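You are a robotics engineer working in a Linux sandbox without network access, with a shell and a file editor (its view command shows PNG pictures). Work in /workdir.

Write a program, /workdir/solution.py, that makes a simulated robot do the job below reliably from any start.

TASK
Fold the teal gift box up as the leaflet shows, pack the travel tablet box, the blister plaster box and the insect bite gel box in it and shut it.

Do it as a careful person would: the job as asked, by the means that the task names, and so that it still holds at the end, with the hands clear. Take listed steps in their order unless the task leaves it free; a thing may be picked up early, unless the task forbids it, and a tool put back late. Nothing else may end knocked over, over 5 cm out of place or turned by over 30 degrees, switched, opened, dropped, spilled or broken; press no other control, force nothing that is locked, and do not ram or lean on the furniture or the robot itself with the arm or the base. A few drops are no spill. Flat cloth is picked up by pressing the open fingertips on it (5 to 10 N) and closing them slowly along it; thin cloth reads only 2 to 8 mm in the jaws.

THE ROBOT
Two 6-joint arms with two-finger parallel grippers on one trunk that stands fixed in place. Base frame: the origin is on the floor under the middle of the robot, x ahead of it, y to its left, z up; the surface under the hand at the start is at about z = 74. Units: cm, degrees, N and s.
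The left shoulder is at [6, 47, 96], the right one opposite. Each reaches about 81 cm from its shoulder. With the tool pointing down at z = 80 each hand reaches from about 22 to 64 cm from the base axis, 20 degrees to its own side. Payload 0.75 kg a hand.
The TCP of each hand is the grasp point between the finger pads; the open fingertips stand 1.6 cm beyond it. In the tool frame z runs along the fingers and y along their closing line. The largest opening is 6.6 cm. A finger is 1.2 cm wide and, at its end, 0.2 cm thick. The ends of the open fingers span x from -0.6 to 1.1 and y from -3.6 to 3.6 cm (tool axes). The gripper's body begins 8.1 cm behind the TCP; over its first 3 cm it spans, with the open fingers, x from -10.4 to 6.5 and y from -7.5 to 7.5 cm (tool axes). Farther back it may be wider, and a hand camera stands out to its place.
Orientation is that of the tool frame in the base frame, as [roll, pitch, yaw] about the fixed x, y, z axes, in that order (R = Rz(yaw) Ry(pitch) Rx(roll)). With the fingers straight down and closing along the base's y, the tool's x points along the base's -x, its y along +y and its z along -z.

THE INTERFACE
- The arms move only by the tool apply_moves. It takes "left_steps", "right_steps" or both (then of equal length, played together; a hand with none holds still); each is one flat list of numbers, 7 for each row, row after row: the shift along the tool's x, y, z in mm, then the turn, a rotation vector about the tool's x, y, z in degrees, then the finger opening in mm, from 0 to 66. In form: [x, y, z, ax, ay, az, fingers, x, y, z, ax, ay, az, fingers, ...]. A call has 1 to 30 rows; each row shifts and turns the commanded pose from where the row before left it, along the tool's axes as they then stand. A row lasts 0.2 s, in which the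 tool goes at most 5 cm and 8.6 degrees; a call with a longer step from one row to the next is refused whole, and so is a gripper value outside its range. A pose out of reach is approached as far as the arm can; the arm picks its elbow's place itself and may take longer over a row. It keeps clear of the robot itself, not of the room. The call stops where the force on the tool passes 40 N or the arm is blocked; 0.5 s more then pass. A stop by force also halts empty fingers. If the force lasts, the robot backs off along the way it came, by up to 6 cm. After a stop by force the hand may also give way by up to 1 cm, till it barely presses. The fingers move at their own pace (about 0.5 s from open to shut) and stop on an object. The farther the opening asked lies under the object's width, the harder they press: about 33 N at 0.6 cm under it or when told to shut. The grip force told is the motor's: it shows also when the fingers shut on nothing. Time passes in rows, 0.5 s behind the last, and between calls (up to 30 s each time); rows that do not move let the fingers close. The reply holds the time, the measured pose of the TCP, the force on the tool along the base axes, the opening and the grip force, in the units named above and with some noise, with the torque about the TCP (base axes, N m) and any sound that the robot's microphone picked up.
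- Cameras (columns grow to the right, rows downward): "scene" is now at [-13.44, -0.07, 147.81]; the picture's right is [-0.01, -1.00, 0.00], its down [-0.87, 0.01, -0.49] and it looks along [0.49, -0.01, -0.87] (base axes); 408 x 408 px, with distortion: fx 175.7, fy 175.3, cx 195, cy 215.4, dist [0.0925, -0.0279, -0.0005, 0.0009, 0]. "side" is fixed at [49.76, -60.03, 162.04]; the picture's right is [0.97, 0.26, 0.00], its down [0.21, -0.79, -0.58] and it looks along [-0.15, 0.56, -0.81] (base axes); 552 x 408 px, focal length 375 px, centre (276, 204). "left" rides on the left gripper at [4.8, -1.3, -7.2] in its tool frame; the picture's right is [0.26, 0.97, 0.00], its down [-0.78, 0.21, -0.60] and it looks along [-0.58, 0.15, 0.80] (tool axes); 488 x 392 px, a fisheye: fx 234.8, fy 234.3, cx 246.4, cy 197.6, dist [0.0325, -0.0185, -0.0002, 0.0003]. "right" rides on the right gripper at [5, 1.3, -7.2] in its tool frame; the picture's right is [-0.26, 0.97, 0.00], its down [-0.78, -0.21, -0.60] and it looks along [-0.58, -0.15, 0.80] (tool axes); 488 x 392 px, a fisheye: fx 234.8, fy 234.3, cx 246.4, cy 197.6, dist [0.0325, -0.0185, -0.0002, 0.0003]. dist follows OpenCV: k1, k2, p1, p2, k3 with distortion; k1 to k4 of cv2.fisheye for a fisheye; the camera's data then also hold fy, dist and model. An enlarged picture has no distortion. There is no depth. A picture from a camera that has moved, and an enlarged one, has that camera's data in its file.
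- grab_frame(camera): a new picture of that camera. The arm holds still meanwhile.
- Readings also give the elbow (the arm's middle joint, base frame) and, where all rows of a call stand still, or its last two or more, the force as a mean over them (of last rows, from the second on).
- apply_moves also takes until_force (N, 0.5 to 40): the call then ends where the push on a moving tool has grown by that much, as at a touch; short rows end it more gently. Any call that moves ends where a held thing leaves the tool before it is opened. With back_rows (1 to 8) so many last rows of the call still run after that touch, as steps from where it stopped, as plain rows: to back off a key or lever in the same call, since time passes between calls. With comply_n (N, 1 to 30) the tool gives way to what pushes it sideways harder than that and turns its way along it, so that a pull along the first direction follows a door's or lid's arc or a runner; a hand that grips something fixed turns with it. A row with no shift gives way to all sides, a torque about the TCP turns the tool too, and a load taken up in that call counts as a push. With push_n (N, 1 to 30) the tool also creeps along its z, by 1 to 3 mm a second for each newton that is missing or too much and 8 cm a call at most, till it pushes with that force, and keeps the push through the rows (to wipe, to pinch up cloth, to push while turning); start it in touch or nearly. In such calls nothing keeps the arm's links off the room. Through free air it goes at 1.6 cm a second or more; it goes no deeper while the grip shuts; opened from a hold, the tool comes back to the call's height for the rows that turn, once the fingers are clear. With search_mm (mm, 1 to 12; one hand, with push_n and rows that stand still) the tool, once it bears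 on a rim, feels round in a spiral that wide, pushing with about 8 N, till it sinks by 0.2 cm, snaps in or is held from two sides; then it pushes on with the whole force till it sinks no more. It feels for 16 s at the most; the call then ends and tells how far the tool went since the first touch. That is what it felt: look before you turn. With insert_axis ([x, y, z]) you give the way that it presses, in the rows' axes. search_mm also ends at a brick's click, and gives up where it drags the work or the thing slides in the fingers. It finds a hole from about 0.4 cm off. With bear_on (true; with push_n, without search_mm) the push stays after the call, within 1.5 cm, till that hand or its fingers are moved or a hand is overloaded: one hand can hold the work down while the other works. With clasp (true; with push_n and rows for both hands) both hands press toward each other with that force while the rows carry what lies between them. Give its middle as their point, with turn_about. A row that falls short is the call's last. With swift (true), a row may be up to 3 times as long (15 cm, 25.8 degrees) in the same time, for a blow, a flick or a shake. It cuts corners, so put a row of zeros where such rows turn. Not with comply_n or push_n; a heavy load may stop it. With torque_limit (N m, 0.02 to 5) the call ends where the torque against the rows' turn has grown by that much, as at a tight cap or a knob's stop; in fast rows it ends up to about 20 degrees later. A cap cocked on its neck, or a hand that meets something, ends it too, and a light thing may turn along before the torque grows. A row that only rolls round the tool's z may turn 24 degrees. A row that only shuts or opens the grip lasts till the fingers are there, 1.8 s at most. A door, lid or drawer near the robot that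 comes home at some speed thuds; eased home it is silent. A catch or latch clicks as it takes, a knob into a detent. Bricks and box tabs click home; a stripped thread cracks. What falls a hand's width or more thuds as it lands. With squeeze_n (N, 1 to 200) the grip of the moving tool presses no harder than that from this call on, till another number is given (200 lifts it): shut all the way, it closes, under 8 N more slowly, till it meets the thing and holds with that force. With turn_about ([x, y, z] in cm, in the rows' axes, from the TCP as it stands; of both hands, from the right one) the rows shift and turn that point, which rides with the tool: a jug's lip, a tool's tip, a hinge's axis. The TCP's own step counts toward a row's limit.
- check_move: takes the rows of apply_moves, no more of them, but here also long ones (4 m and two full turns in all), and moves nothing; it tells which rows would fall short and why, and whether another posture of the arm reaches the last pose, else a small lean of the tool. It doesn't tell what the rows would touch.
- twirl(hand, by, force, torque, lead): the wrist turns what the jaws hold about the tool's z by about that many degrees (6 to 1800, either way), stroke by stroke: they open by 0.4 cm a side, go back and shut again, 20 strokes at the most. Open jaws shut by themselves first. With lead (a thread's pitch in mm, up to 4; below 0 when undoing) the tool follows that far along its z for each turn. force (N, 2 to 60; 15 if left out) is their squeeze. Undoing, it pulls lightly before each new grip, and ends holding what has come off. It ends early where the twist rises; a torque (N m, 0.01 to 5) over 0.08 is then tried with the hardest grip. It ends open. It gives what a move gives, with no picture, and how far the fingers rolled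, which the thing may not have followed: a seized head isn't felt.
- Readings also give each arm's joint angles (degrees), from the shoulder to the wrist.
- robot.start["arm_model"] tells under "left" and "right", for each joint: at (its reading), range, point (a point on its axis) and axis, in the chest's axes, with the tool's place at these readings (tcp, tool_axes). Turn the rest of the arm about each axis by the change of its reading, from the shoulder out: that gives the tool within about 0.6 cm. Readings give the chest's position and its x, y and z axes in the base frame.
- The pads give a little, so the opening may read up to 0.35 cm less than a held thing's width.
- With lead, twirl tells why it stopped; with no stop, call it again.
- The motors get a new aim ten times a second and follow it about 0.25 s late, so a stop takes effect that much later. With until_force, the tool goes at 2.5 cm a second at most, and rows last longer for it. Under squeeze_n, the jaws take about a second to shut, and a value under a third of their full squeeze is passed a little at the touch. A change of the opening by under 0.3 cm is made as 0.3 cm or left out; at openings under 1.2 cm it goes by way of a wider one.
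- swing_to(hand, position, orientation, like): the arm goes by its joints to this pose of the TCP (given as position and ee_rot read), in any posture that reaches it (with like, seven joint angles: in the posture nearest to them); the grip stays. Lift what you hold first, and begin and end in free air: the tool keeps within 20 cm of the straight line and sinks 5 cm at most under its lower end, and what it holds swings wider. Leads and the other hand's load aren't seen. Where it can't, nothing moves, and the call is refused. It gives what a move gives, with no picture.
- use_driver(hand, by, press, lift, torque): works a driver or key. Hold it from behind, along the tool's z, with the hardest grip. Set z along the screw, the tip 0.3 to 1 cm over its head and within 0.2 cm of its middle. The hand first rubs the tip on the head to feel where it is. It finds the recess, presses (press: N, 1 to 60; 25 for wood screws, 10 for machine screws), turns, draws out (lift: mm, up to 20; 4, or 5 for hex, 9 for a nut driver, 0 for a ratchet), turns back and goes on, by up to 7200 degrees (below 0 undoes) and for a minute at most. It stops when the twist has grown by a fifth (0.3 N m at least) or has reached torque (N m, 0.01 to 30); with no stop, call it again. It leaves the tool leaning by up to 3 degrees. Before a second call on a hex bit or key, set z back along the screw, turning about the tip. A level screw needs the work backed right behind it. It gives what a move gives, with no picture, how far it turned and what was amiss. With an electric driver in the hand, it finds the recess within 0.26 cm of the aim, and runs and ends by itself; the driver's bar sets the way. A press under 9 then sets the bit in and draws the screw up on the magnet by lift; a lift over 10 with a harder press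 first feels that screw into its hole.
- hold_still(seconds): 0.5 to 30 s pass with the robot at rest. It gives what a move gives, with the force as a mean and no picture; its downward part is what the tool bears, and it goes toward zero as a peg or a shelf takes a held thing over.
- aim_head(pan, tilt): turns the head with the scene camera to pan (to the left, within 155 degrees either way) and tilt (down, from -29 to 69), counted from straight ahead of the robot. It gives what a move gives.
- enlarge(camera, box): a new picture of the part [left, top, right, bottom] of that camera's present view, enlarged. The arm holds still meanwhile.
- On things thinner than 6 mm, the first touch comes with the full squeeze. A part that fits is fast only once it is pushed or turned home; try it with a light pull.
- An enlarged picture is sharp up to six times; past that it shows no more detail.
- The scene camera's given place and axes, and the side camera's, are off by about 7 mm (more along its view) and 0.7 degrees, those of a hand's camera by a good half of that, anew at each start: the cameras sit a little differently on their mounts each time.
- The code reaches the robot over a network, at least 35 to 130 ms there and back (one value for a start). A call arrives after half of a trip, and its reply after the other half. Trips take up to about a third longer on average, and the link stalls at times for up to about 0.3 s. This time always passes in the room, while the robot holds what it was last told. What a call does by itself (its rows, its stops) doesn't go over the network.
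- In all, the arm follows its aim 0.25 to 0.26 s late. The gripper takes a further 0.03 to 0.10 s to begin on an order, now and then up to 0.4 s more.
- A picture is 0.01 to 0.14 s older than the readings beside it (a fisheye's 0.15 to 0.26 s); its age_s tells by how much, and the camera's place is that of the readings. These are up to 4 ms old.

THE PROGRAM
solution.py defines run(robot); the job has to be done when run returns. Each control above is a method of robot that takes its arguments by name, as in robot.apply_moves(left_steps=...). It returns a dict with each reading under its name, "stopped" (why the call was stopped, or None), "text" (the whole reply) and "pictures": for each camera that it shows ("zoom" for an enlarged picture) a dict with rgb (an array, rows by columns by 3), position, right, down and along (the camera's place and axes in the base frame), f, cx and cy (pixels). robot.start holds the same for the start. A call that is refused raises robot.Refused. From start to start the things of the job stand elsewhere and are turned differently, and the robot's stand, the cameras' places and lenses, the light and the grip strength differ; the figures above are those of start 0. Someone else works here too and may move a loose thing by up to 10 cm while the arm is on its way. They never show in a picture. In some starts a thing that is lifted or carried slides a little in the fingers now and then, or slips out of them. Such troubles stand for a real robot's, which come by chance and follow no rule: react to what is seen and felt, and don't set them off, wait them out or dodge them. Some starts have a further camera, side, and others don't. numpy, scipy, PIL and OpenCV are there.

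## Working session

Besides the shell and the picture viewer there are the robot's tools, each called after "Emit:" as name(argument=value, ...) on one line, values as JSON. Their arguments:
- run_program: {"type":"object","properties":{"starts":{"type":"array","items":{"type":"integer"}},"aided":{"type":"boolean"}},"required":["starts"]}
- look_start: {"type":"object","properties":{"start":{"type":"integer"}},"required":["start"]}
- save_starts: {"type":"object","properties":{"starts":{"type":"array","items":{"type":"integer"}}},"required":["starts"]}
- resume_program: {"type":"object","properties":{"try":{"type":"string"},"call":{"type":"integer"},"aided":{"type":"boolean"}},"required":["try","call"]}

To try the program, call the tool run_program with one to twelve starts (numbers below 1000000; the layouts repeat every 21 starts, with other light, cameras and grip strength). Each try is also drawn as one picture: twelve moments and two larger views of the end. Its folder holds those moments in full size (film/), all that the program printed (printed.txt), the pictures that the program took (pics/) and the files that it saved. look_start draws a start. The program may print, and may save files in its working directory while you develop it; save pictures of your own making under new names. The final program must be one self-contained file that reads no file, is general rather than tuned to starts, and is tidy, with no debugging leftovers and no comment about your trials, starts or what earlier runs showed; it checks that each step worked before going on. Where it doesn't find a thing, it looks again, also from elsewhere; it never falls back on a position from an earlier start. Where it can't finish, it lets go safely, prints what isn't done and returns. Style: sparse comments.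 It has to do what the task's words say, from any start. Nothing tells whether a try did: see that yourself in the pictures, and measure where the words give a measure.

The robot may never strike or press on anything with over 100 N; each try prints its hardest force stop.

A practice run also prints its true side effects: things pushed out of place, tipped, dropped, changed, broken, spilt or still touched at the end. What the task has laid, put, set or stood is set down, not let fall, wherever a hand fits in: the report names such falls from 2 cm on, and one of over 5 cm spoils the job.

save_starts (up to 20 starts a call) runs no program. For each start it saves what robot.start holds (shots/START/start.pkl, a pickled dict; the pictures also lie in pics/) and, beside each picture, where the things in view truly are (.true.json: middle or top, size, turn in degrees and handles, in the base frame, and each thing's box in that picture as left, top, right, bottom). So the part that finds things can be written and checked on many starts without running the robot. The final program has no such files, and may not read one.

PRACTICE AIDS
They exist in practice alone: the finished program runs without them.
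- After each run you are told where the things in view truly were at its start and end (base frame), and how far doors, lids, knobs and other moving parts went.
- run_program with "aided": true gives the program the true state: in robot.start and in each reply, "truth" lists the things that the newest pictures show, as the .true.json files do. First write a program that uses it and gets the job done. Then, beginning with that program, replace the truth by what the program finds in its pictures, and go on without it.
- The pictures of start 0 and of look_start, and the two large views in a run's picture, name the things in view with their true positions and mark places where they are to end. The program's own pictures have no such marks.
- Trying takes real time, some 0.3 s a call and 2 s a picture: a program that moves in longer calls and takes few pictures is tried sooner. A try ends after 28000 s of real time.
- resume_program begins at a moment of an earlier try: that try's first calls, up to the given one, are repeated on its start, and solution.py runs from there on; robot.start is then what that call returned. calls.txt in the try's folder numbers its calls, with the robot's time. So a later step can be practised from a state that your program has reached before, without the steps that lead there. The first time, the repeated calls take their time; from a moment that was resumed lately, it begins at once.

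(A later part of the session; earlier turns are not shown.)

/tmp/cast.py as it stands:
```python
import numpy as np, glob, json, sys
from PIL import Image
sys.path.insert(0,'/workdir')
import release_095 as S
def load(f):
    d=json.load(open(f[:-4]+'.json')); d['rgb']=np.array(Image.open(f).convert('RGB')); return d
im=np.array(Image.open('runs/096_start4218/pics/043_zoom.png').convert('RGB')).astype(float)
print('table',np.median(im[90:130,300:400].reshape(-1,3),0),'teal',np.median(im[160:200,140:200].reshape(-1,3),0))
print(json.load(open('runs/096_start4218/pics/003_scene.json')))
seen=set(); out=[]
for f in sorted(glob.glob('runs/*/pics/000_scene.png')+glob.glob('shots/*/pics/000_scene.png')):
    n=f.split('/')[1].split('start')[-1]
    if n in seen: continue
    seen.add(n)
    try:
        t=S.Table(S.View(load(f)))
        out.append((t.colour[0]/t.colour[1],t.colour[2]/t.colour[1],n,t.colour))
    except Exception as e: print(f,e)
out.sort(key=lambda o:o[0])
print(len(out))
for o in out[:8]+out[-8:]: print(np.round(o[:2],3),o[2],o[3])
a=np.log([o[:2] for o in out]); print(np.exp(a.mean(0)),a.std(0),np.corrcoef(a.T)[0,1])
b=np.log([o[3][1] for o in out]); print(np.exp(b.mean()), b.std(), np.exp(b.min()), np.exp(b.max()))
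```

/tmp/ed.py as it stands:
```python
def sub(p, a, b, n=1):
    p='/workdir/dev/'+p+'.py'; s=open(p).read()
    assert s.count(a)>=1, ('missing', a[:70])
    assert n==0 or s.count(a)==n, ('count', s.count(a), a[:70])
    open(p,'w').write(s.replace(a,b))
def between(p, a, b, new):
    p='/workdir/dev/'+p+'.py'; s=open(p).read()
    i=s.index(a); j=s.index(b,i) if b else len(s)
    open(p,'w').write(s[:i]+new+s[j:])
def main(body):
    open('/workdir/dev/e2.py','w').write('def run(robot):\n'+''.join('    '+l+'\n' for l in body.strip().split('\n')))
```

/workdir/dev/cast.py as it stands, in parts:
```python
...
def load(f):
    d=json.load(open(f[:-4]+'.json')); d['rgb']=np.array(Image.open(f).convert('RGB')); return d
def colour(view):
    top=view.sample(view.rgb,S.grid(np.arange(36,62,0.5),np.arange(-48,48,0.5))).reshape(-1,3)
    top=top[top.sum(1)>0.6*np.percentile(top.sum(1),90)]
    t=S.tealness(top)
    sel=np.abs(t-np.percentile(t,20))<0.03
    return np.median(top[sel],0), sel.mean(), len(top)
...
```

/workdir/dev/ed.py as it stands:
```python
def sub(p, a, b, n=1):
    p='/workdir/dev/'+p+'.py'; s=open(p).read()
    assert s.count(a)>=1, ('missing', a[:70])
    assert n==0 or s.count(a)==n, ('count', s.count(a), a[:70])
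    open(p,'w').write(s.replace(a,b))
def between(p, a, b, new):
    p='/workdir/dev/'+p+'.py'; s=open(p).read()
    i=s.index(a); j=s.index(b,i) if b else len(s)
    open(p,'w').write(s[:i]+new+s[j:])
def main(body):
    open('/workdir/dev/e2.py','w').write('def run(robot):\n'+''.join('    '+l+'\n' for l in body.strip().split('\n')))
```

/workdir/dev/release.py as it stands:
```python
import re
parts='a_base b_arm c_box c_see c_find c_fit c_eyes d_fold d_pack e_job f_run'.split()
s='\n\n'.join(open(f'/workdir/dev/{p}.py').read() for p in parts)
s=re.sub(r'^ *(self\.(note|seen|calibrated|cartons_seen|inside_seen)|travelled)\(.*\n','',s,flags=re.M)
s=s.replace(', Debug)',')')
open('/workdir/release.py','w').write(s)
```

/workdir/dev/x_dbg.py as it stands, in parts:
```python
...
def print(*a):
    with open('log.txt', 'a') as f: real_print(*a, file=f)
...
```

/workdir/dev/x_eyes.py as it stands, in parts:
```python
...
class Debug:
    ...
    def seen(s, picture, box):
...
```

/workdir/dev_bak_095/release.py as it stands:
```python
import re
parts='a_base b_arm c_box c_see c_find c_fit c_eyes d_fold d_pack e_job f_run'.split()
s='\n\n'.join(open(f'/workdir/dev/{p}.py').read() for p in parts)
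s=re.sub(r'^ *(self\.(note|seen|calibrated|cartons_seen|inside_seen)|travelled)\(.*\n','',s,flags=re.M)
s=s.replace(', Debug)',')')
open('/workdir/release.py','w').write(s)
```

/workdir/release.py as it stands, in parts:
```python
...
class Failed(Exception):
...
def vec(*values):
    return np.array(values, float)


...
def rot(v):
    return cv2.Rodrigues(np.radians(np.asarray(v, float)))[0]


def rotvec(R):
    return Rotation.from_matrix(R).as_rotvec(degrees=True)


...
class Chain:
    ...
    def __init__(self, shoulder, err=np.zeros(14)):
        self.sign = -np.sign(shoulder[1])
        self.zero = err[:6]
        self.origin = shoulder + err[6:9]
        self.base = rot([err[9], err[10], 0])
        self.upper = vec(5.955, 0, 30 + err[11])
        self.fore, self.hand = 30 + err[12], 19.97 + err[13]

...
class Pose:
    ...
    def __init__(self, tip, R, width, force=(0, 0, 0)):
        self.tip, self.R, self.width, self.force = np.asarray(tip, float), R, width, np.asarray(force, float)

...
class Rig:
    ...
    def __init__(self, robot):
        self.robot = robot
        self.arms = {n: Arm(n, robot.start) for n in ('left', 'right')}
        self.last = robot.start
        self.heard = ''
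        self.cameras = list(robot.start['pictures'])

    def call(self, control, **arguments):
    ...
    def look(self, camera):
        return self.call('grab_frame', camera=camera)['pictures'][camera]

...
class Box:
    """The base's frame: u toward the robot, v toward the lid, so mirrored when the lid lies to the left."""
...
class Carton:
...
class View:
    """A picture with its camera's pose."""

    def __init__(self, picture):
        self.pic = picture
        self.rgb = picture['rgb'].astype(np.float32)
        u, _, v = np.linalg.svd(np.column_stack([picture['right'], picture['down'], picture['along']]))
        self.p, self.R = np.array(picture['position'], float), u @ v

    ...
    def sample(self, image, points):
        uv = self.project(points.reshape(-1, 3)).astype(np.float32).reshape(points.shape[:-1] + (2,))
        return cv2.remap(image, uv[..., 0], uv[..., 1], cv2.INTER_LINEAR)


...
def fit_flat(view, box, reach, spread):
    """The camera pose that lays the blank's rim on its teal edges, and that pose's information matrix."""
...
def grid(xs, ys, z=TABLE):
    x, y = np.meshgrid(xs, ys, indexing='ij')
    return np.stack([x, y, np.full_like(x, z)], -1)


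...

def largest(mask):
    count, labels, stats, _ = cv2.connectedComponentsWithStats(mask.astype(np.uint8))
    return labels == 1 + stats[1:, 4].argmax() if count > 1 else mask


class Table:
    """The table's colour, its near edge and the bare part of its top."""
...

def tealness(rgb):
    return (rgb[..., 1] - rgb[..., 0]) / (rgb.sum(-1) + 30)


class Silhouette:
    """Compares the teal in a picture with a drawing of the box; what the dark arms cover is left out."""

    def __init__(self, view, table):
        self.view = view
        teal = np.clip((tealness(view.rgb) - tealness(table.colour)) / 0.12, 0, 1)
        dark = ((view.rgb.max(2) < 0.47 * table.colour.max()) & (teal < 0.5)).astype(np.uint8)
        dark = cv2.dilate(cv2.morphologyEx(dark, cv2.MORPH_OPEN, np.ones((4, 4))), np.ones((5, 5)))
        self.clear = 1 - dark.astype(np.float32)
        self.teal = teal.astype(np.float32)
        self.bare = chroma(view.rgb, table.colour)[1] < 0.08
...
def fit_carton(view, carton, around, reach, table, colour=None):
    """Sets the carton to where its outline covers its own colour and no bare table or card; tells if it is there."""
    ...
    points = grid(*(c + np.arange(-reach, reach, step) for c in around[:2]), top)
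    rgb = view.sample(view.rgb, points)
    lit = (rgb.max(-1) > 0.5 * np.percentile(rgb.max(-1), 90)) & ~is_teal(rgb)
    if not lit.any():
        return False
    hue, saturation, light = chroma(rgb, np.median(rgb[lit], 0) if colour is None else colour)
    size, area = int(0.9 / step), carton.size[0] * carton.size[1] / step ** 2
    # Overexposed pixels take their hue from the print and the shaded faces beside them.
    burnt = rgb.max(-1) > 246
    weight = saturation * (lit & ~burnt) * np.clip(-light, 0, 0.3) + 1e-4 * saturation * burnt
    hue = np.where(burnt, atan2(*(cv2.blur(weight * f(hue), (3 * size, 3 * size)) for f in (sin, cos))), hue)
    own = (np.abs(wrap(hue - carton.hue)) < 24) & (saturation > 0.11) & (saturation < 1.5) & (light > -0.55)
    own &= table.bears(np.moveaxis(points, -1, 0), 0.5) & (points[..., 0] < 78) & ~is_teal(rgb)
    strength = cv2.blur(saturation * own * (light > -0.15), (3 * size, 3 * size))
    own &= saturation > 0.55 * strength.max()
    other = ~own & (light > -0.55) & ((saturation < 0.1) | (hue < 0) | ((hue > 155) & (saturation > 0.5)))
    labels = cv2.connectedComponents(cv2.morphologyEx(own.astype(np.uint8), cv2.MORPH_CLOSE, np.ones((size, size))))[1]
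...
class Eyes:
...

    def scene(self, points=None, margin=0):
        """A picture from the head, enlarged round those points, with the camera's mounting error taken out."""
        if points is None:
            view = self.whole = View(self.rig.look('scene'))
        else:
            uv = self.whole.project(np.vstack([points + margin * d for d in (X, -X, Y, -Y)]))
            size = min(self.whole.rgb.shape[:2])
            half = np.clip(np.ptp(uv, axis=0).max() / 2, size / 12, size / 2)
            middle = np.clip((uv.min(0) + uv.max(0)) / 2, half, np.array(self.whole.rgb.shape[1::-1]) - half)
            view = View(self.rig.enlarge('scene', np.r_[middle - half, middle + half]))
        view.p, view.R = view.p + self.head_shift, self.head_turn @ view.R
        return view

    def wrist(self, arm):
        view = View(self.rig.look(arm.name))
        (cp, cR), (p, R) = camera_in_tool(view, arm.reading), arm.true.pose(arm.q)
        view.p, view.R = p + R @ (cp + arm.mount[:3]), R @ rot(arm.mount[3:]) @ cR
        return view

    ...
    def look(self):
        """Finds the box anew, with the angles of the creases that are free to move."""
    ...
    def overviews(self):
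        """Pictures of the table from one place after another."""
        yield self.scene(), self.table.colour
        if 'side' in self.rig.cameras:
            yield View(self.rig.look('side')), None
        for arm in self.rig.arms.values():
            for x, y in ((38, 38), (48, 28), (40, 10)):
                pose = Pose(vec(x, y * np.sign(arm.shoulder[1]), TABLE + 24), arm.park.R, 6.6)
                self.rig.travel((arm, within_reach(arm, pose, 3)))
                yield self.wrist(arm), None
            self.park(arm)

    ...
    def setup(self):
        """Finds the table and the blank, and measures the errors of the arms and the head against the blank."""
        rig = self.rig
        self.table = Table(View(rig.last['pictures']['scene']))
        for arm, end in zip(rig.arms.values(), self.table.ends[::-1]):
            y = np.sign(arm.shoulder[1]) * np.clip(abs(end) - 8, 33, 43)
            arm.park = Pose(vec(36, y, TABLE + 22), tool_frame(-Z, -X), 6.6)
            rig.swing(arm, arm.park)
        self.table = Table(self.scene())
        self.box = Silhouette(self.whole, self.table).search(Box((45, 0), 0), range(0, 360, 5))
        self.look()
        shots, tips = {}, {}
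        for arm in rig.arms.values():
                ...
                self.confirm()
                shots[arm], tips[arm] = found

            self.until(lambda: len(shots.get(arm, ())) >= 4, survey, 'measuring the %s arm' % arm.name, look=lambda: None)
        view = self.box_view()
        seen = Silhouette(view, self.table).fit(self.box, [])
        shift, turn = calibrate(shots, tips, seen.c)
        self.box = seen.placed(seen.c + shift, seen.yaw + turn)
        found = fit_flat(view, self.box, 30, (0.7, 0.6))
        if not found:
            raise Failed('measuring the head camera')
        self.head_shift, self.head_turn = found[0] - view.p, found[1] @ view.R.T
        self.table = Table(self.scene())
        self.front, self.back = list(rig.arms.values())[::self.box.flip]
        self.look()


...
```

Emit:
save_starts(starts=[5040,5041,5042,5043,5044,5045,5046,5047,5048,5049,5050,5051,5052,5053,5054,5055,5056,5057,5058,5059])

```text
shots/5040: start.pkl, pics/000_scene.true.json, pics/000_right.true.json, pics/000_left.true.json, pics/000_side.true.json
shots/5041: start.pkl, pics/000_scene.true.json, pics/000_right.true.json, pics/000_left.true.json, pics/000_side.true.json
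shots/5042: start.pkl, pics/000_scene.true.json, pics/000_right.true.json, pics/000_left.true.json, pics/000_side.true.json
shots/5043: start.pkl, pics/000_scene.true.json, pics/000_right.true.json, pics/000_left.true.json, pics/000_side.true.json
shots/5044: start.pkl, pics/000_scene.true.json, pics/000_right.true.json, pics/000_left.true.json, pics/000_side.true.json
shots/5045: start.pkl, pics/000_scene.true.json, pics/000_right.true.json, pics/000_left.true.json, pics/000_side.true.json
shots/5046: start.pkl, pics/000_scene.true.json, pics/000_right.true.json, pics/000_left.true.json, pics/000_side.true.json
shots/5047: start.pkl, pics/000_scene.true.json, pics/000_right.true.json, pics/000_left.true.json, pics/000_side.true.json
shots/5048: start.pkl, pics/000_scene.true.json, pics/000_right.true.json, pics/000_left.true.json, pics/000_side.true.json
shots/5049: start.pkl, pics/000_scene.true.json, pics/000_right.true.json, pics/000_left.true.json, pics/000_side.true.json
shots/5050: start.pkl, pics/000_scene.true.json, pics/000_right.true.json, pics/000_left.true.json, pics/000_side.true.json
shots/5051: start.pkl, pics/000_scene.true.json, pics/000_right.true.json, pics/000_left.true.json, pics/000_side.true.json
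shots/5052: start.pkl, pics/000_scene.true.json, pics/000_right.true.json, pics/000_left.true.json, pics/000_side.true.json
shots/5053: start.pkl, pics/000_scene.true.json, pics/000_right.true.json, pics/000_left.true.json, pics/000_side.true.json
shots/5054: start.pkl, pics/000_scene.true.json, pics/000_right.true.json, pics/000_left.true.json, pics/000_side.true.json
shots/5055: start.pkl, pics/000_scene.true.json, pics/000_right.true.json, pics/000_left.true.json, pics/000_side.true.json
shots/5056: start.pkl, pics/000_scene.true.json, pics/000_right.true.json, pics/000_left.true.json, pics/000_side.true.json
shots/5057: start.pkl, pics/000_scene.true.json, pics/000_right.true.json, pics/000_left.true.json, pics/000_side.true.json
shots/5058: start.pkl, pics/000_scene.true.json, pics/000_right.true.json, pics/000_left.true.json, pics/000_side.true.json
shots/5059: start.pkl, pics/000_scene.true.json, pics/000_right.true.json, pics/000_left.true.json, pics/000_side.true.json
```

Emit:
save_starts(starts=[5060,5061,5062,5063,5064,5065,5066,5067,5068,5069,5070,5071,5072,5073,5074,5075,5076,5077,5078,5079])

```text
shots/5060: start.pkl, pics/000_scene.true.json, pics/000_right.true.json, pics/000_left.true.json, pics/000_side.true.json
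shots/5061: start.pkl, pics/000_scene.true.json, pics/000_right.true.json, pics/000_left.true.json, pics/000_side.true.json
shots/5062: start.pkl, pics/000_scene.true.json, pics/000_right.true.json, pics/000_left.true.json, pics/000_side.true.json
shots/5063: start.pkl, pics/000_scene.true.json, pics/000_right.true.json, pics/000_left.true.json, pics/000_side.true.json
shots/5064: start.pkl, pics/000_scene.true.json, pics/000_right.true.json, pics/000_left.true.json, pics/000_side.true.json
shots/5065: start.pkl, pics/000_scene.true.json, pics/000_right.true.json, pics/000_left.true.json, pics/000_side.true.json
shots/5066: start.pkl, pics/000_scene.true.json, pics/000_right.true.json, pics/000_left.true.json, pics/000_side.true.json
shots/5067: start.pkl, pics/000_scene.true.json, pics/000_right.true.json, pics/000_left.true.json, pics/000_side.true.json
shots/5068: start.pkl, pics/000_scene.true.json, pics/000_right.true.json, pics/000_left.true.json, pics/000_side.true.json
shots/5069: start.pkl, pics/000_scene.true.json, pics/000_right.true.json, pics/000_left.true.json, pics/000_side.true.json
shots/5070: start.pkl, pics/000_scene.true.json, pics/000_right.true.json, pics/000_left.true.json, pics/000_side.true.json
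shots/5071: start.pkl, pics/000_scene.true.json, pics/000_right.true.json, pics/000_left.true.json, pics/000_side.true.json
shots/5072: start.pkl, pics/000_scene.true.json, pics/000_right.true.json, pics/000_left.true.json, pics/000_side.true.json
shots/5073: start.pkl, pics/000_scene.true.json, pics/000_right.true.json, pics/000_left.true.json, pics/000_side.true.json
shots/5074: start.pkl, pics/000_scene.true.json, pics/000_right.true.json, pics/000_left.true.json, pics/000_side.true.json
shots/5075: start.pkl, pics/000_scene.true.json, pics/000_right.true.json, pics/000_left.true.json, pics/000_side.true.json
shots/5076: start.pkl, pics/000_scene.true.json, pics/000_right.true.json, pics/000_left.true.json, pics/000_side.true.json
shots/5077: start.pkl, pics/000_scene.true.json, pics/000_right.true.json, pics/000_left.true.json, pics/000_side.true.json
shots/5078: start.pkl, pics/000_scene.true.json, pics/000_right.true.json, pics/000_left.true.json, pics/000_side.true.json
shots/5079: start.pkl, pics/000_scene.true.json, pics/000_right.true.json, pics/000_left.true.json, pics/000_side.true.json
```

Emit:
save_starts(starts=[5080,5081,5082,5083,5084,5085,5086,5087,5088,5089,5090,5091,5092,5093,5094,5095,5096,5097,5098,5099])

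```text
shots/5080: start.pkl, pics/000_scene.true.json, pics/000_right.true.json, pics/000_left.true.json, pics/000_side.true.json
shots/5081: start.pkl, pics/000_scene.true.json, pics/000_right.true.json, pics/000_left.true.json, pics/000_side.true.json
shots/5082: start.pkl, pics/000_scene.true.json, pics/000_right.true.json, pics/000_left.true.json, pics/000_side.true.json
shots/5083: start.pkl, pics/000_scene.true.json, pics/000_right.true.json, pics/000_left.true.json, pics/000_side.true.json
shots/5084: start.pkl, pics/000_scene.true.json, pics/000_right.true.json, pics/000_left.true.json, pics/000_side.true.json
shots/5085: start.pkl, pics/000_scene.true.json, pics/000_right.true.json, pics/000_left.true.json, pics/000_side.true.json
shots/5086: start.pkl, pics/000_scene.true.json, pics/000_right.true.json, pics/000_left.true.json, pics/000_side.true.json
shots/5087: start.pkl, pics/000_scene.true.json, pics/000_right.true.json, pics/000_left.true.json, pics/000_side.true.json
shots/5088: start.pkl, pics/000_scene.true.json, pics/000_right.true.json, pics/000_left.true.json, pics/000_side.true.json
shots/5089: start.pkl, pics/000_scene.true.json, pics/000_right.true.json, pics/000_left.true.json, pics/000_side.true.json
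shots/5090: start.pkl, pics/000_scene.true.json, pics/000_right.true.json, pics/000_left.true.json, pics/000_side.true.json
shots/5091: start.pkl, pics/000_scene.true.json, pics/000_right.true.json, pics/000_left.true.json, pics/000_side.true.json
shots/5092: start.pkl, pics/000_scene.true.json, pics/000_right.true.json, pics/000_left.true.json, pics/000_side.true.json
shots/5093: start.pkl, pics/000_scene.true.json, pics/000_right.true.json, pics/000_left.true.json, pics/000_side.true.json
shots/5094: start.pkl, pics/000_scene.true.json, pics/000_right.true.json, pics/000_left.true.json, pics/000_side.true.json
shots/5095: start.pkl, pics/000_scene.true.json, pics/000_right.true.json, pics/000_left.true.json, pics/000_side.true.json
shots/5096: start.pkl, pics/000_scene.true.json, pics/000_right.true.json, pics/000_left.true.json, pics/000_side.true.json
shots/5097: start.pkl, pics/000_scene.true.json, pics/000_right.true.json, pics/000_left.true.json, pics/000_side.true.json
shots/5098: start.pkl, pics/000_scene.true.json, pics/000_right.true.json, pics/000_left.true.json, pics/000_side.true.json
shots/5099: start.pkl, pics/000_scene.true.json, pics/000_right.true.json, pics/000_left.true.json, pics/000_side.true.json
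```

```bash
cd /workdir && python3 dev/cast.py; cat dev/x_eyes.py; cat > /tmp/c2.py <<'E'
import sys; sys.path.insert(0,'/workdir/dev')
from cast import *
for r in ('096_start4218','096_start4221','096_start4216'):
  for cam in ('scene','left','right'):
    print(r,cam,[ (lambda c:(round(float(c[0]/c[1]),2),round(float(c[2]/c[1]),2),int(c[1])))(colour(S.View(load(f)))[0]) for f in sorted(glob.glob(f'runs/{r}/pics/*_{cam}.png'))][:14])
E
python3 /tmp/c2.py
```

```text
scene 235 [1.0776242  0.86004144] [0.03032017 0.0321236 ] min share 0.5 min n 5964 G 145.0 244.0
   [0.806 1.011] 4218 [177. 219. 222.] 0.52 9879
   [1.205 0.775] 4221 [206. 171. 132.] 0.7 9575
   [1.191 0.777] 1055 [215. 180. 140.] 0.65 9012
   [1.131 0.78 ] 1032 [195. 173. 135.] 0.59 8952
   [1.143 0.787] 1012 [205. 180. 141.] 0.68 7413
   [1.176 0.817] 5071 [217. 185. 151.] 0.53 9146
   [1.154 0.798] 5004 [210. 182. 146.] 0.7 9826
left 235 [1.0720949  0.86141527] [0.02844471 0.03502711] min share 0.35 min n 3417 G 127.0 254.0
   [1.229 0.747] 1054 [255. 207. 155.] 0.5 5642
   [0.906 0.927] 1047 [156. 172. 159.] 0.46 6621
   [1.229 0.8  ] 5006 [209. 170. 136.] 0.46 4591
   [1.191 0.783] 5000 [208. 174. 136.] 0.48 6237
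   [1.139 0.775] 1048 [169. 149. 115.] 0.66 6429
   [1.123 0.775] 1032 [225. 201. 156.] 0.52 5745
   [1.121 0.775] 1037 [191. 171. 132.] 0.44 3417
right 235 [1.073526   0.86443484] [0.02713138 0.03370473] min share 0.23 min n 3363 G 142.0 254.0
   [0.948 0.915] 5076 [181. 191. 175.] 0.45 7246
   [1.176 0.782] 5004 [192. 163. 127.] 0.58 6444
   [1.119 0.789] 4205 [207. 185. 146.] 0.59 6808
   [1.125 0.792] 5002 [219. 195. 154.] 0.38 6001
   [1.036 0.948] 2111 [219. 211. 200.] 0.57 6751
   [1.102 0.789] 1048 [185. 168. 132.] 0.5 5861
   [1.108 0.791] 5097 [186. 168. 133.] 0.43 6882
side 235 [1.078624  0.8592221] [0.03087058 0.03552482] min share 0.41 min n 4712 G 148.0 255.0
   [1.151 0.772] 1037 [199. 173. 133.] 0.68 7260
   [1.146 0.782] 5036 [198. 173. 135.] 0.52 8506
   [1.024 0.945] 4201 [204. 199. 188.] 0.75 8695
   [0.996 0.923] 5082 [209. 210. 194.] 0.75 9660
   [1.    0.925] 5065 [255. 255. 236.] 0.48 8160
   [0.999 0.918] 1006 [202. 202. 186.] 0.62 8363
   [0.996 0.913] 5 [173. 174. 159.] 0.64 8330
NAME={'front':'FW','top':'WT','inner':'IW','back':'BW','lid':'LID','flap':'FL','tilt':'T'}
def nm(h): return NAME.get(h) or h[0][0]+''.join('-+'[x>0] for x in h[1:])
FORCE = []
def travelled(arm, goal):
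    e = np.linalg.norm(arm.pose().tip - goal.tip)
    if e > 0.45: print('TRAVEL', arm.name, round(e, 2))
class Debug:
    def note(s, tag, *a): brief(s, tag, *a)
    def cartons_seen(s, carton):
        o = []
        for c in s.cartons:
            t = truth(s.rig).get(c.name)
            if t and np.linalg.norm(t['centre'] - s.box.c) < 12:
                d = s.box.A.T @ (t['centre'] - s.box.c); o.append(f"({d[0]:.1f} {d[1]:.1f} {d[2]:.1f} {(t['yaw'] - s.box.yaw) % 180 - 90:.0f})")
        print('cartons', *o, 'seen', (s.box.A.T @ (carton.c - s.box.c))[:2].round(1))
    def inside_seen(s, edges):
        print('inside', s.crowded, edges[[1, -2]], 'gap %.1f %.1f' % (s.gap, s.gap_width)); s.cartons_seen(s.cartons[0])
        if FORCE and not s.crowded and s.inside(s.cartons[2]): s.crowded = [FORCE.pop()]
    def mark(s, name): save(name, s)
    def seen(s, picture, box):
        rig = s.rig; s.shots = getattr(s, 'shots', 0) + 1; T = truth(rig); tr = true_angles(rig, box.flip)
        pickle.dump(dict(pic=picture.view.pic, p=picture.view.p, R=picture.view.R, colour=s.table.colour, free=s.free, prior=(s.box.c, s.box.yaw, s.box.angles), got=(box.c, box.yaw, box.angles), true=tr, truth=T), open(f'look{s.shots:02d}.pkl', 'wb'))
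        o = ' '.join(f'{nm(h)}={box.angles[h]:.0f}' + (f'/{tr[h]:.0f}' if h in tr and abs(tr[h] - box.angles[h]) > 2 else '') for h in HINGES
                     if abs(box.angles[h] - s.box.angles[h]) > 3 or abs(tr.get(h, box.angles[h]) - box.angles[h]) > 4)
        if 'teal gift box' in T:
            c, yaw = fine_box(rig); d = box.A.T @ (c - box.c)
            if np.abs(d).max() > 0.25 or abs(wrap(yaw - box.yaw)) > 0.8: o += f' ERR[{d[0]:.1f} {d[1]:.1f} {wrap(yaw - box.yaw):.1f}]'
        d = box.A.T @ (box.c - s.box.c)
        if np.abs(d).max() > 0.3 or abs(wrap(box.yaw - s.box.yaw)) > 1: o += f' mv[{d[0]:.1f} {d[1]:.1f} {wrap(box.yaw - s.box.yaw):.1f}]'
        f = picture.fault(box); print(f'look{s.shots}', o, f'fault {f:.3f}' if f > 0.003 else '')
    def calibrated(s, shift, turn, shots, tips):
        if 'teal gift box' in truth(s.rig):
            c, yaw = fine_box0(s.rig); s.rig.err0 = c - s.box.c, wrap(yaw - s.box.yaw); print('err0', *s.rig.err0)
        print('cal', shift, round(turn, 2), [len(x) for x in shots.values()], [len(x) for x in tips.values()], s.head_shift, rotvec(s.head_turn), 'edge', s.table.edge, s.table.ends)
def true_angles(rig, flip):
    A = angles(rig); out = {}
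    for k, n in (('FW', 'front'), ('WT', 'top'), ('IW', 'inner'), ('BW', 'back'), ('LID', 'lid'), ('FL', 'flap')):
        if k in A: out[n] = A[k]
    for l, side in (('l', -flip), ('r', flip)):
        for k, n in ((l.upper() + 'S', ('side', side)), (l + 'fe', ('ear', side, -1)), (l + 'be', ('ear', side, 1)), (l + 'w', ('wing', side))):
            if k in A: out[n] = A[k]
    return out
STEPS = ['setup', 'make_room', 'centre_blank', 'fold_sides', 'fold_ears', 'fold_front', 'fold_back', 'fold_lid', 'pack', 'shut']
def run_from(job, first, last='shut'):
    try:
        for name in STEPS[STEPS.index(first):STEPS.index(last) + 1]:
            print('==', name); getattr(job, name)(); job.mark(name)
    except Exception:
        print(traceback.format_exc()); real_print(name, traceback.format_exc().split('\n')[-2])
    real_print({nm(k): round(v) for k, v in job.box.angles.items()}, 'calls', job.rig.robot.n)
def resume(run, name, robot):
    import glob
    def gap(f):
        a, b = pickle.load(open(f, 'rb'))[0][3]['rig'][3]['last'], robot.start
        if 'zoom' in b['pictures']:
            a, b = a['pictures'].get('zoom'), b['pictures']['zoom']
            return 999 if a is None or a['rgb'].shape != b['rgb'].shape else np.abs(a['rgb'] * 1.0 - b['rgb']).mean()
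        return 999 if 't' not in a else np.abs(np.subtract(a['left_position'], b['left_position'])).sum() + abs(a['t'] - b['t'])
    f = min(glob.glob(f'/workdir/runs/{run}_start*/{name}.pkl'), key=gap); real_print('from', f[14:], round(gap(f), 2))
    return load(f[14:-4], robot)
096_start4218 scene [(0.81, 1.01, 219), (0.8, 1.01, 221)]
096_start4218 left [(1.06, 0.89, 187), (1.06, 0.89, 211), (1.06, 0.89, 190), (0.95, 0.92, 192), (1.06, 0.89, 180), (1.06, 0.89, 212), (1.06, 0.88, 212)]
096_start4218 right [(1.04, 0.9, 234), (1.04, 0.9, 218), (1.04, 0.9, 229), (1.03, 0.89, 246), (1.04, 0.89, 239), (1.04, 0.9, 233), (1.04, 0.9, 232)]
096_start4221 scene [(1.21, 0.78, 170), (1.2, 0.78, 177), (1.2, 0.78, 177), (1.2, 0.78, 177), (1.2, 0.78, 177), (1.2, 0.78, 177)]
096_start4221 left [(1.04, 0.84, 195), (1.04, 0.84, 188), (1.04, 0.85, 212), (1.04, 0.85, 193), (1.04, 0.85, 214), (1.04, 0.84, 183), (1.04, 0.85, 191), (1.04, 0.83, 195), (1.04, 0.83, 191), (1.04, 0.86, 228), (1.04, 0.84, 183), (1.04, 0.84, 174), (1.04, 0.84, 183), (1.04, 0.84, 187)]
096_start4221 right [(1.11, 0.8, 175), (1.11, 0.8, 177), (1.11, 0.8, 185), (1.11, 0.8, 182), (1.11, 0.8, 182), (1.11, 0.79, 192), (1.11, 0.8, 181), (1.11, 0.8, 167), (1.11, 0.8, 170), (1.11, 0.8, 175)]
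096_start4216 scene [(1.03, 0.91, 243), (1.02, 0.9, 246), (1.02, 0.9, 246), (1.02, 0.9, 246), (1.02, 0.9, 246), (1.02, 0.9, 246)]
096_start4216 left [(1.06, 0.89, 234), (1.07, 0.88, 221), (1.07, 0.88, 202), (1.07, 0.88, 223), (1.07, 0.88, 200), (1.07, 0.88, 209), (1.07, 0.88, 201), (1.92, 1.18, 0), (1.07, 0.89, 207), (1.07, 0.88, 214), (1.08, 0.88, 197), (1.08, 0.87, 179), (1.08, 0.87, 202), (1.08, 0.87, 173)]
096_start4216 right [(1.09, 0.86, 193), (1.09, 0.86, 203), (1.09, 0.86, 197), (1.09, 0.86, 212), (1.09, 0.86, 202), (1.09, 0.87, 210), (1.1, 0.86, 196), (1.09, 0.87, 215), (1.1, 0.86, 199), (1.1, 0.86, 199)]
```

```bash
cd /workdir && cat > /tmp/e.py <<'E'
import sys; sys.path.insert(0,'/workdir/dev')
from ed import *
sub('c_see','''    def __init__(self, picture):
        self.pic = picture
        self.rgb = picture['rgb'].astype(np.float32)
''','''    def __init__(self, picture, gain=1.0):
        self.pic, self.gain = picture, gain
        self.rgb = (picture['rgb'] * gain).astype(np.float32)
''')
sub('c_fit','''def tealness(rgb):
    return (rgb[..., 1] - rgb[..., 0]) / (rgb.sum(-1) + 30)


''','')
sub('c_find','''def largest(mask):''','''def tealness(rgb):
    return (rgb[..., 1] - rgb[..., 0]) / (rgb.sum(-1) + 30)


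def white_balance(view):
    """Channel gains that take a camera's colour cast out by giving the bare table a standard warm tint."""
    top = view.sample(view.rgb, grid(np.arange(36, 62, 0.5), np.arange(-48, 48, 0.5))).reshape(-1, 3)
    top = top[top.sum(1) > 0.6 * np.percentile(top.sum(1), 90)]
    bare = top[tealness(top) < np.percentile(tealness(top), 10) + 0.08]
    gain = vec(1.075, 1, 0.86) / np.median(bare, 0)
    return gain / gain.mean()


def largest(mask):''')
sub('c_fit',"burnt = rgb.max(-1) > 246","burnt = (rgb / view.gain).max(-1) > 246")
sub('c_eyes','''    def scene(self, points=None, margin=0):''','''    def view(self, camera):
        return View(self.rig.look(camera), self.gains[camera])

    def scene(self, points=None, margin=0):''')
sub('c_eyes',"self.whole = View(self.rig.look('scene'))","self.whole = self.view('scene')")
sub('c_eyes',"np.r_[middle - half, middle + half]))","np.r_[middle - half, middle + half]), self.gains['scene'])")
sub('c_eyes',"view = View(self.rig.look(arm.name))","view = self.view(arm.name)",2)
sub('c_eyes',"View(self.rig.look('side'))","self.view('side')")
sub('c_eyes',"""        self.table = Table(View(rig.last['pictures']['scene']))
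""","""        self.gains = {camera: white_balance(View(picture)) for camera, picture in rig.last['pictures'].items()}
        self.table = Table(View(rig.last['pictures']['scene'], self.gains['scene']))
""")
sub('c_eyes',"if 'side' in self.rig.cameras:","if 'side' in self.gains:")
sub('b_arm',"""        self.cameras = list(robot.start['pictures'])
""","")
sub('c_eyes',"""        found = fit_flat(view, self.box, 30, (0.7, 0.6))
        if not found:
            raise Failed('measuring the head camera')
""","""        rough = self.box.c + rot(Z * turn) @ (view.p - seen.c), rot(Z * turn) @ view.R
        found = fit_flat(view, self.box, 30, (0.7, 0.6)) or rough
""")
E
python3 /tmp/e.py && python3 dev/release.py && python3 dev/lint.py && diff release_095.py release.py
cat > dev/t20.py <<'E'
import numpy as np, glob, json, sys
from PIL import Image
from multiprocessing import Pool
sys.path.insert(0,'/workdir')
import release as S
def load(f):
    d=json.load(open(f[:-4]+'.json')); d['rgb']=np.array(Image.open(f).convert('RGB')); return d
SPEC=[('travel tablet box', (8.5, 4.0, 1.8), -93),('blister plaster box', (9.0, 4.2, 1.7), -46),('insect bite gel box', (10.0, 3.0, 2.0), 131)]
def one(d):
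    out=[]
    for wb in (0,1):
        V={}
        for cam in ('scene','side','left','right'):
            p=load(f'{d}/pics/000_{cam}.png'); V[cam]=S.View(p,S.white_balance(S.View(p)) if wb else 1.0)
        t=S.Table(V['scene']); r=[t.edge,*t.ends]
        for cam in ('scene','side'):
            T={x['name']:x for x in json.load(open(f'{d}/pics/000_{cam}.true.json'))['things']}
            for s in SPEC:
                c=S.Carton(*s); ok=S.fit_carton(V[cam],c,S.vec(50,0),80,t,t.colour if cam=='scene' else None)
                r.append(np.nan if s[0] not in T else -1 if not ok else np.linalg.norm((c.c-T[s[0]]['centre'])[:2]))
        out.append(r)
    return out,[V[c].gain for c in V]
if __name__=='__main__':
    D=[d for d in sorted(glob.glob('shots/*')) if glob.glob(d+'/pics/000_side.png')]
    with Pool(4) as P: res=P.map(one,D)
    R=np.array([r[0] for r in res]); G=np.array([r[1] for r in res])
    print(R.shape,'table diff',np.abs(R[:,0,:3]-R[:,1,:3]).max(0),'gains',G.min((0,1)),G.max((0,1)))
    for wb in (0,1):
        E=R[:,wb,3:]; print(wb,'missed',(E==-1).sum(0),'wrong',(E>5).sum(0),'good',((E>=0)&(E<5)).sum(0))
    f='runs/096_start4218/pics/'
    g=S.white_balance(S.View(load(f+'000_scene.png'))); print(g)
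    for gain in (1.0,g):
        v=S.View(load(f+'044_zoom.png'),gain); r=S.fit_flat(v,S.Box((48.9,2.5),162),30,(0.7,0.6)); print(r and (r[0]-v.p,S.rotvec(r[1]@v.R.T)))
E
python3 dev/t20.py
```

```text
undefined set()
attr never read set()
self attr undefined set()
longest 127
222d221
<         self.cameras = list(robot.start['pictures'])
438,440c437,439
<     def __init__(self, picture):
<         self.pic = picture
<         self.rgb = picture['rgb'].astype(np.float32)
---
>     def __init__(self, picture, gain=1.0):
>         self.pic, self.gain = picture, gain
>         self.rgb = (picture['rgb'] * gain).astype(np.float32)
589a589,601
> def tealness(rgb):
>     return (rgb[..., 1] - rgb[..., 0]) / (rgb.sum(-1) + 30)
> 
> 
> def white_balance(view):
>     """Channel gains that take a camera's colour cast out by giving the bare table a standard warm tint."""
>     top = view.sample(view.rgb, grid(np.arange(36, 62, 0.5), np.arange(-48, 48, 0.5))).reshape(-1, 3)
>     top = top[top.sum(1) > 0.6 * np.percentile(top.sum(1), 90)]
>     bare = top[tealness(top) < np.percentile(tealness(top), 10) + 0.08]
>     gain = vec(1.075, 1, 0.86) / np.median(bare, 0)
>     return gain / gain.mean()
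> 
> 
673,676d684
< def tealness(rgb):
<     return (rgb[..., 1] - rgb[..., 0]) / (rgb.sum(-1) + 30)
< 
< 
781c789
<     burnt = rgb.max(-1) > 246
---
>     burnt = (rgb / view.gain).max(-1) > 246
830a839,841
>     def view(self, camera):
>         return View(self.rig.look(camera), self.gains[camera])
> 
834c845
<             view = self.whole = View(self.rig.look('scene'))
---
>             view = self.whole = self.view('scene')
840c851
<             view = View(self.rig.enlarge('scene', np.r_[middle - half, middle + half]))
---
>             view = View(self.rig.enlarge('scene', np.r_[middle - half, middle + half]), self.gains['scene'])
845c856
<         view = View(self.rig.look(arm.name))
---
>         view = self.view(arm.name)
915,916c926,927
<         if 'side' in self.rig.cameras:
<             yield View(self.rig.look('side')), None
---
>         if 'side' in self.gains:
>             yield self.view('side'), None
951c962
<             view = View(self.rig.look(arm.name))
---
>             view = self.view(arm.name)
963c974,975
<         self.table = Table(View(rig.last['pictures']['scene']))
---
>         self.gains = {camera: white_balance(View(picture)) for camera, picture in rig.last['pictures'].items()}
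>         self.table = Table(View(rig.last['pictures']['scene'], self.gains['scene']))
984,986c996,997
<         found = fit_flat(view, self.box, 30, (0.7, 0.6))
<         if not found:
<             raise Failed('measuring the head camera')
---
>         rough = self.box.c + rot(Z * turn) @ (view.p - seen.c), rot(Z * turn) @ view.R
>         found = fit_flat(view, self.box, 30, (0.7, 0.6)) or rough
(185, 2, 9) table diff [0.5 0.  0.5] gains [0.86502687 0.96435325 0.89563237] [1.14001438 1.03660935 1.14377775]
0 missed [ 0  7  0 12  8  3] wrong [ 0  0  0 19  1  2] good [185 178 185 154 176 180]
1 missed [ 0  7  0 12  8  4] wrong [ 0  0  0 19  1  1] good [185 178 185 154 176 180]
[1.2568043  0.94193858 0.80125712]
None
(array([ 0.87158923,  0.33782241, -1.95162082]), array([ 0.13635181,  0.1972293 , -0.09875979]))
```

```bash
cd /workdir && tail -75 runs/095_start4205/calls.txt | awk '{printf "%s:%s:%s ", $1,$2,substr($4,1,3)}'; echo; python3 - <<'E'
import glob, cv2, numpy as np
fs=sorted(glob.glob('/workdir/runs/095_start4205/pics/*_zoom.png'))[-8:]
ims=[]
for f in fs:
    im=cv2.resize(cv2.imread(f),(340,340)); cv2.putText(im,f[-12:-9],(4,18),0,0.6,(0,0,255),2); ims.append(im)
cv2.imwrite('/workdir/m4205.png',np.vstack([np.hstack(ims[:4]),np.hstack(ims[4:])]))
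print(fs[0],fs[-1],len(glob.glob('/workdir/runs/095_start4205/pics/*.png')))
E
```

```text
491:1007.0:app 492:1011.9:app 493:1012.0:gra 494:1013.4:app 495:1018.3:app 496:1019.7:app 497:1024.2:app 498:1024.3:enl 499:1026.8:app 500:1027.8:app 501:1028.8:app 502:1029.9:app 503:1032.5:app 504:1033.9:app 505:1036.9:app 506:1039.4:app 507:1044.6:app 508:1047.2:app 509:1049.7:app 510:1050.9:app 511:1052.9:app 512:1059.4:app 513:1061.4:app 514:1065.1:app 515:1068.5:app 516:1071.5:app 517:1073.5:app 518:1074.7:app 519:1076.4:app 520:1081.8:app 521:1085.3:app 522:1086.9:app 523:1088.8:app 524:1093.4:app 525:1093.5:enl 526:1095.2:enl 527:1097.3:app 528:1101.8:app 529:1101.8:enl 530:1104.0:app 531:1105.1:app 532:1107.7:app 533:1109.1:app 534:1112.6:app 535:1114.8:app 536:1120.1:app 537:1122.7:app 538:1125.1:app 539:1126.4:app 540:1128.4:app 541:1134.9:app 542:1136.9:app 543:1140.6:app 544:1144.4:app 545:1147.2:app 546:1149.4:app 547:1150.4:app 548:1152.1:app 549:1157.5:app 550:1161.0:app 551:1162.6:app 552:1164.5:app 553:1170.3:app 554:1170.5:enl 555:1172.4:app 556:1175.9:app 557:1176.0:enl 558:1178.1:app 559:1179.1:app 560:1180.1:app 561:1181.2:app 562:1183.2:app 563:1185.0:app 564:1188.4:app 565:1188.5:enl 
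/workdir/runs/095_start4205/pics/544_zoom.png /workdir/runs/095_start4205/pics/622_zoom.png 84
```

View /workdir/m4205.png

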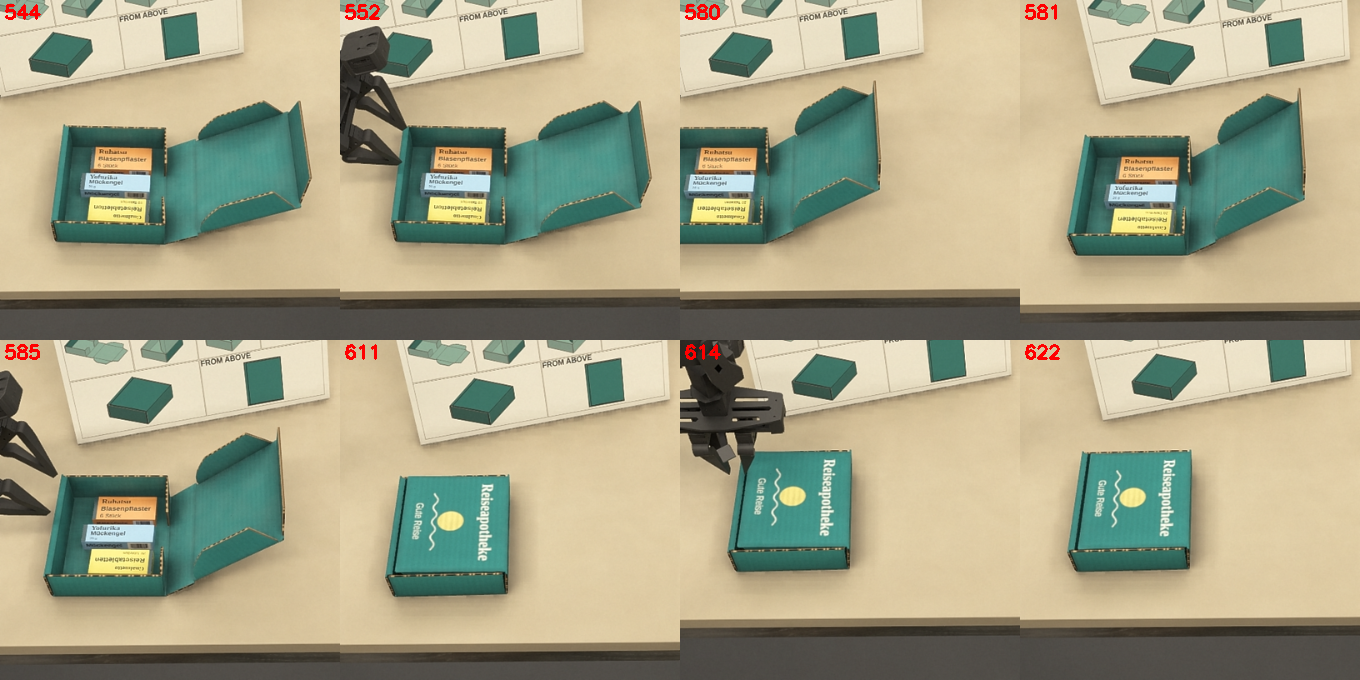

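```bash
cd /workdir && cp release.py solution.py && cp release.py release_097.py && python3 - <<'E'
import sys; sys.path.insert(0,'/workdir/dev')
from cast import *
for cam in ('scene','left','right'):
    o=[]
    for f in sorted(glob.glob(f'shots/5*/pics/000_{cam}.png')):
        v=S.View(load(f)); c=colour(v)[0]; g=v.rgb[...,1]
        o.append((f.split('/')[1],int(c[1]),round(float(np.median(np.abs(g-cv2.medianBlur(g,3))[g>100])),1),round(float(np.percentile(np.abs(cv2.Laplacian(cv2.GaussianBlur(g,(0,0),0.6),-1)),99)/c[1]),3)))
    print(cam,'dark',sorted(o,key=lambda x:x[1])[:2],'bright',sorted(o,key=lambda x:x[1])[-2:],'noisy',sorted(o,key=lambda x:x[2])[-2:],'blur',sorted(o,key=lambda x:x[3])[:2])
E
```

```text
scene dark [('5097', 145, 0.0, 0.326), ('5010', 157, 1.0, 0.387)] bright [('5098', 240, 1.0, 0.4), ('5095', 242, 0.0, 0.284)] noisy [('5099', 197, 1.0, 0.337), ('5074', 188, 2.0, 0.4)] blur [('5062', 206, 0.0, 0.192), ('5092', 203, 0.0, 0.202)]
left dark [('5049', 154, 1.0, 0.225), ('5050', 154, 0.0, 0.225)] bright [('5041', 252, 0.0, 0.134), ('5098', 253, 0.0, 0.134)] noisy [('5096', 222, 1.0, 0.317), ('5097', 184, 1.0, 0.136)] blur [('5084', 199, 1.0, 0.108), ('5066', 198, 1.0, 0.114)]
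right dark [('5058', 150, 1.0, 0.202), ('5010', 158, 0.0, 0.289)] bright [('5083', 240, 1.0, 0.232), ('5095', 240, 0.0, 0.165)] noisy [('5097', 167, 1.0, 0.219), ('5099', 185, 1.0, 0.227)] blur [('5092', 221, 0.0, 0.112), ('5037', 208, 0.0, 0.117)]
```

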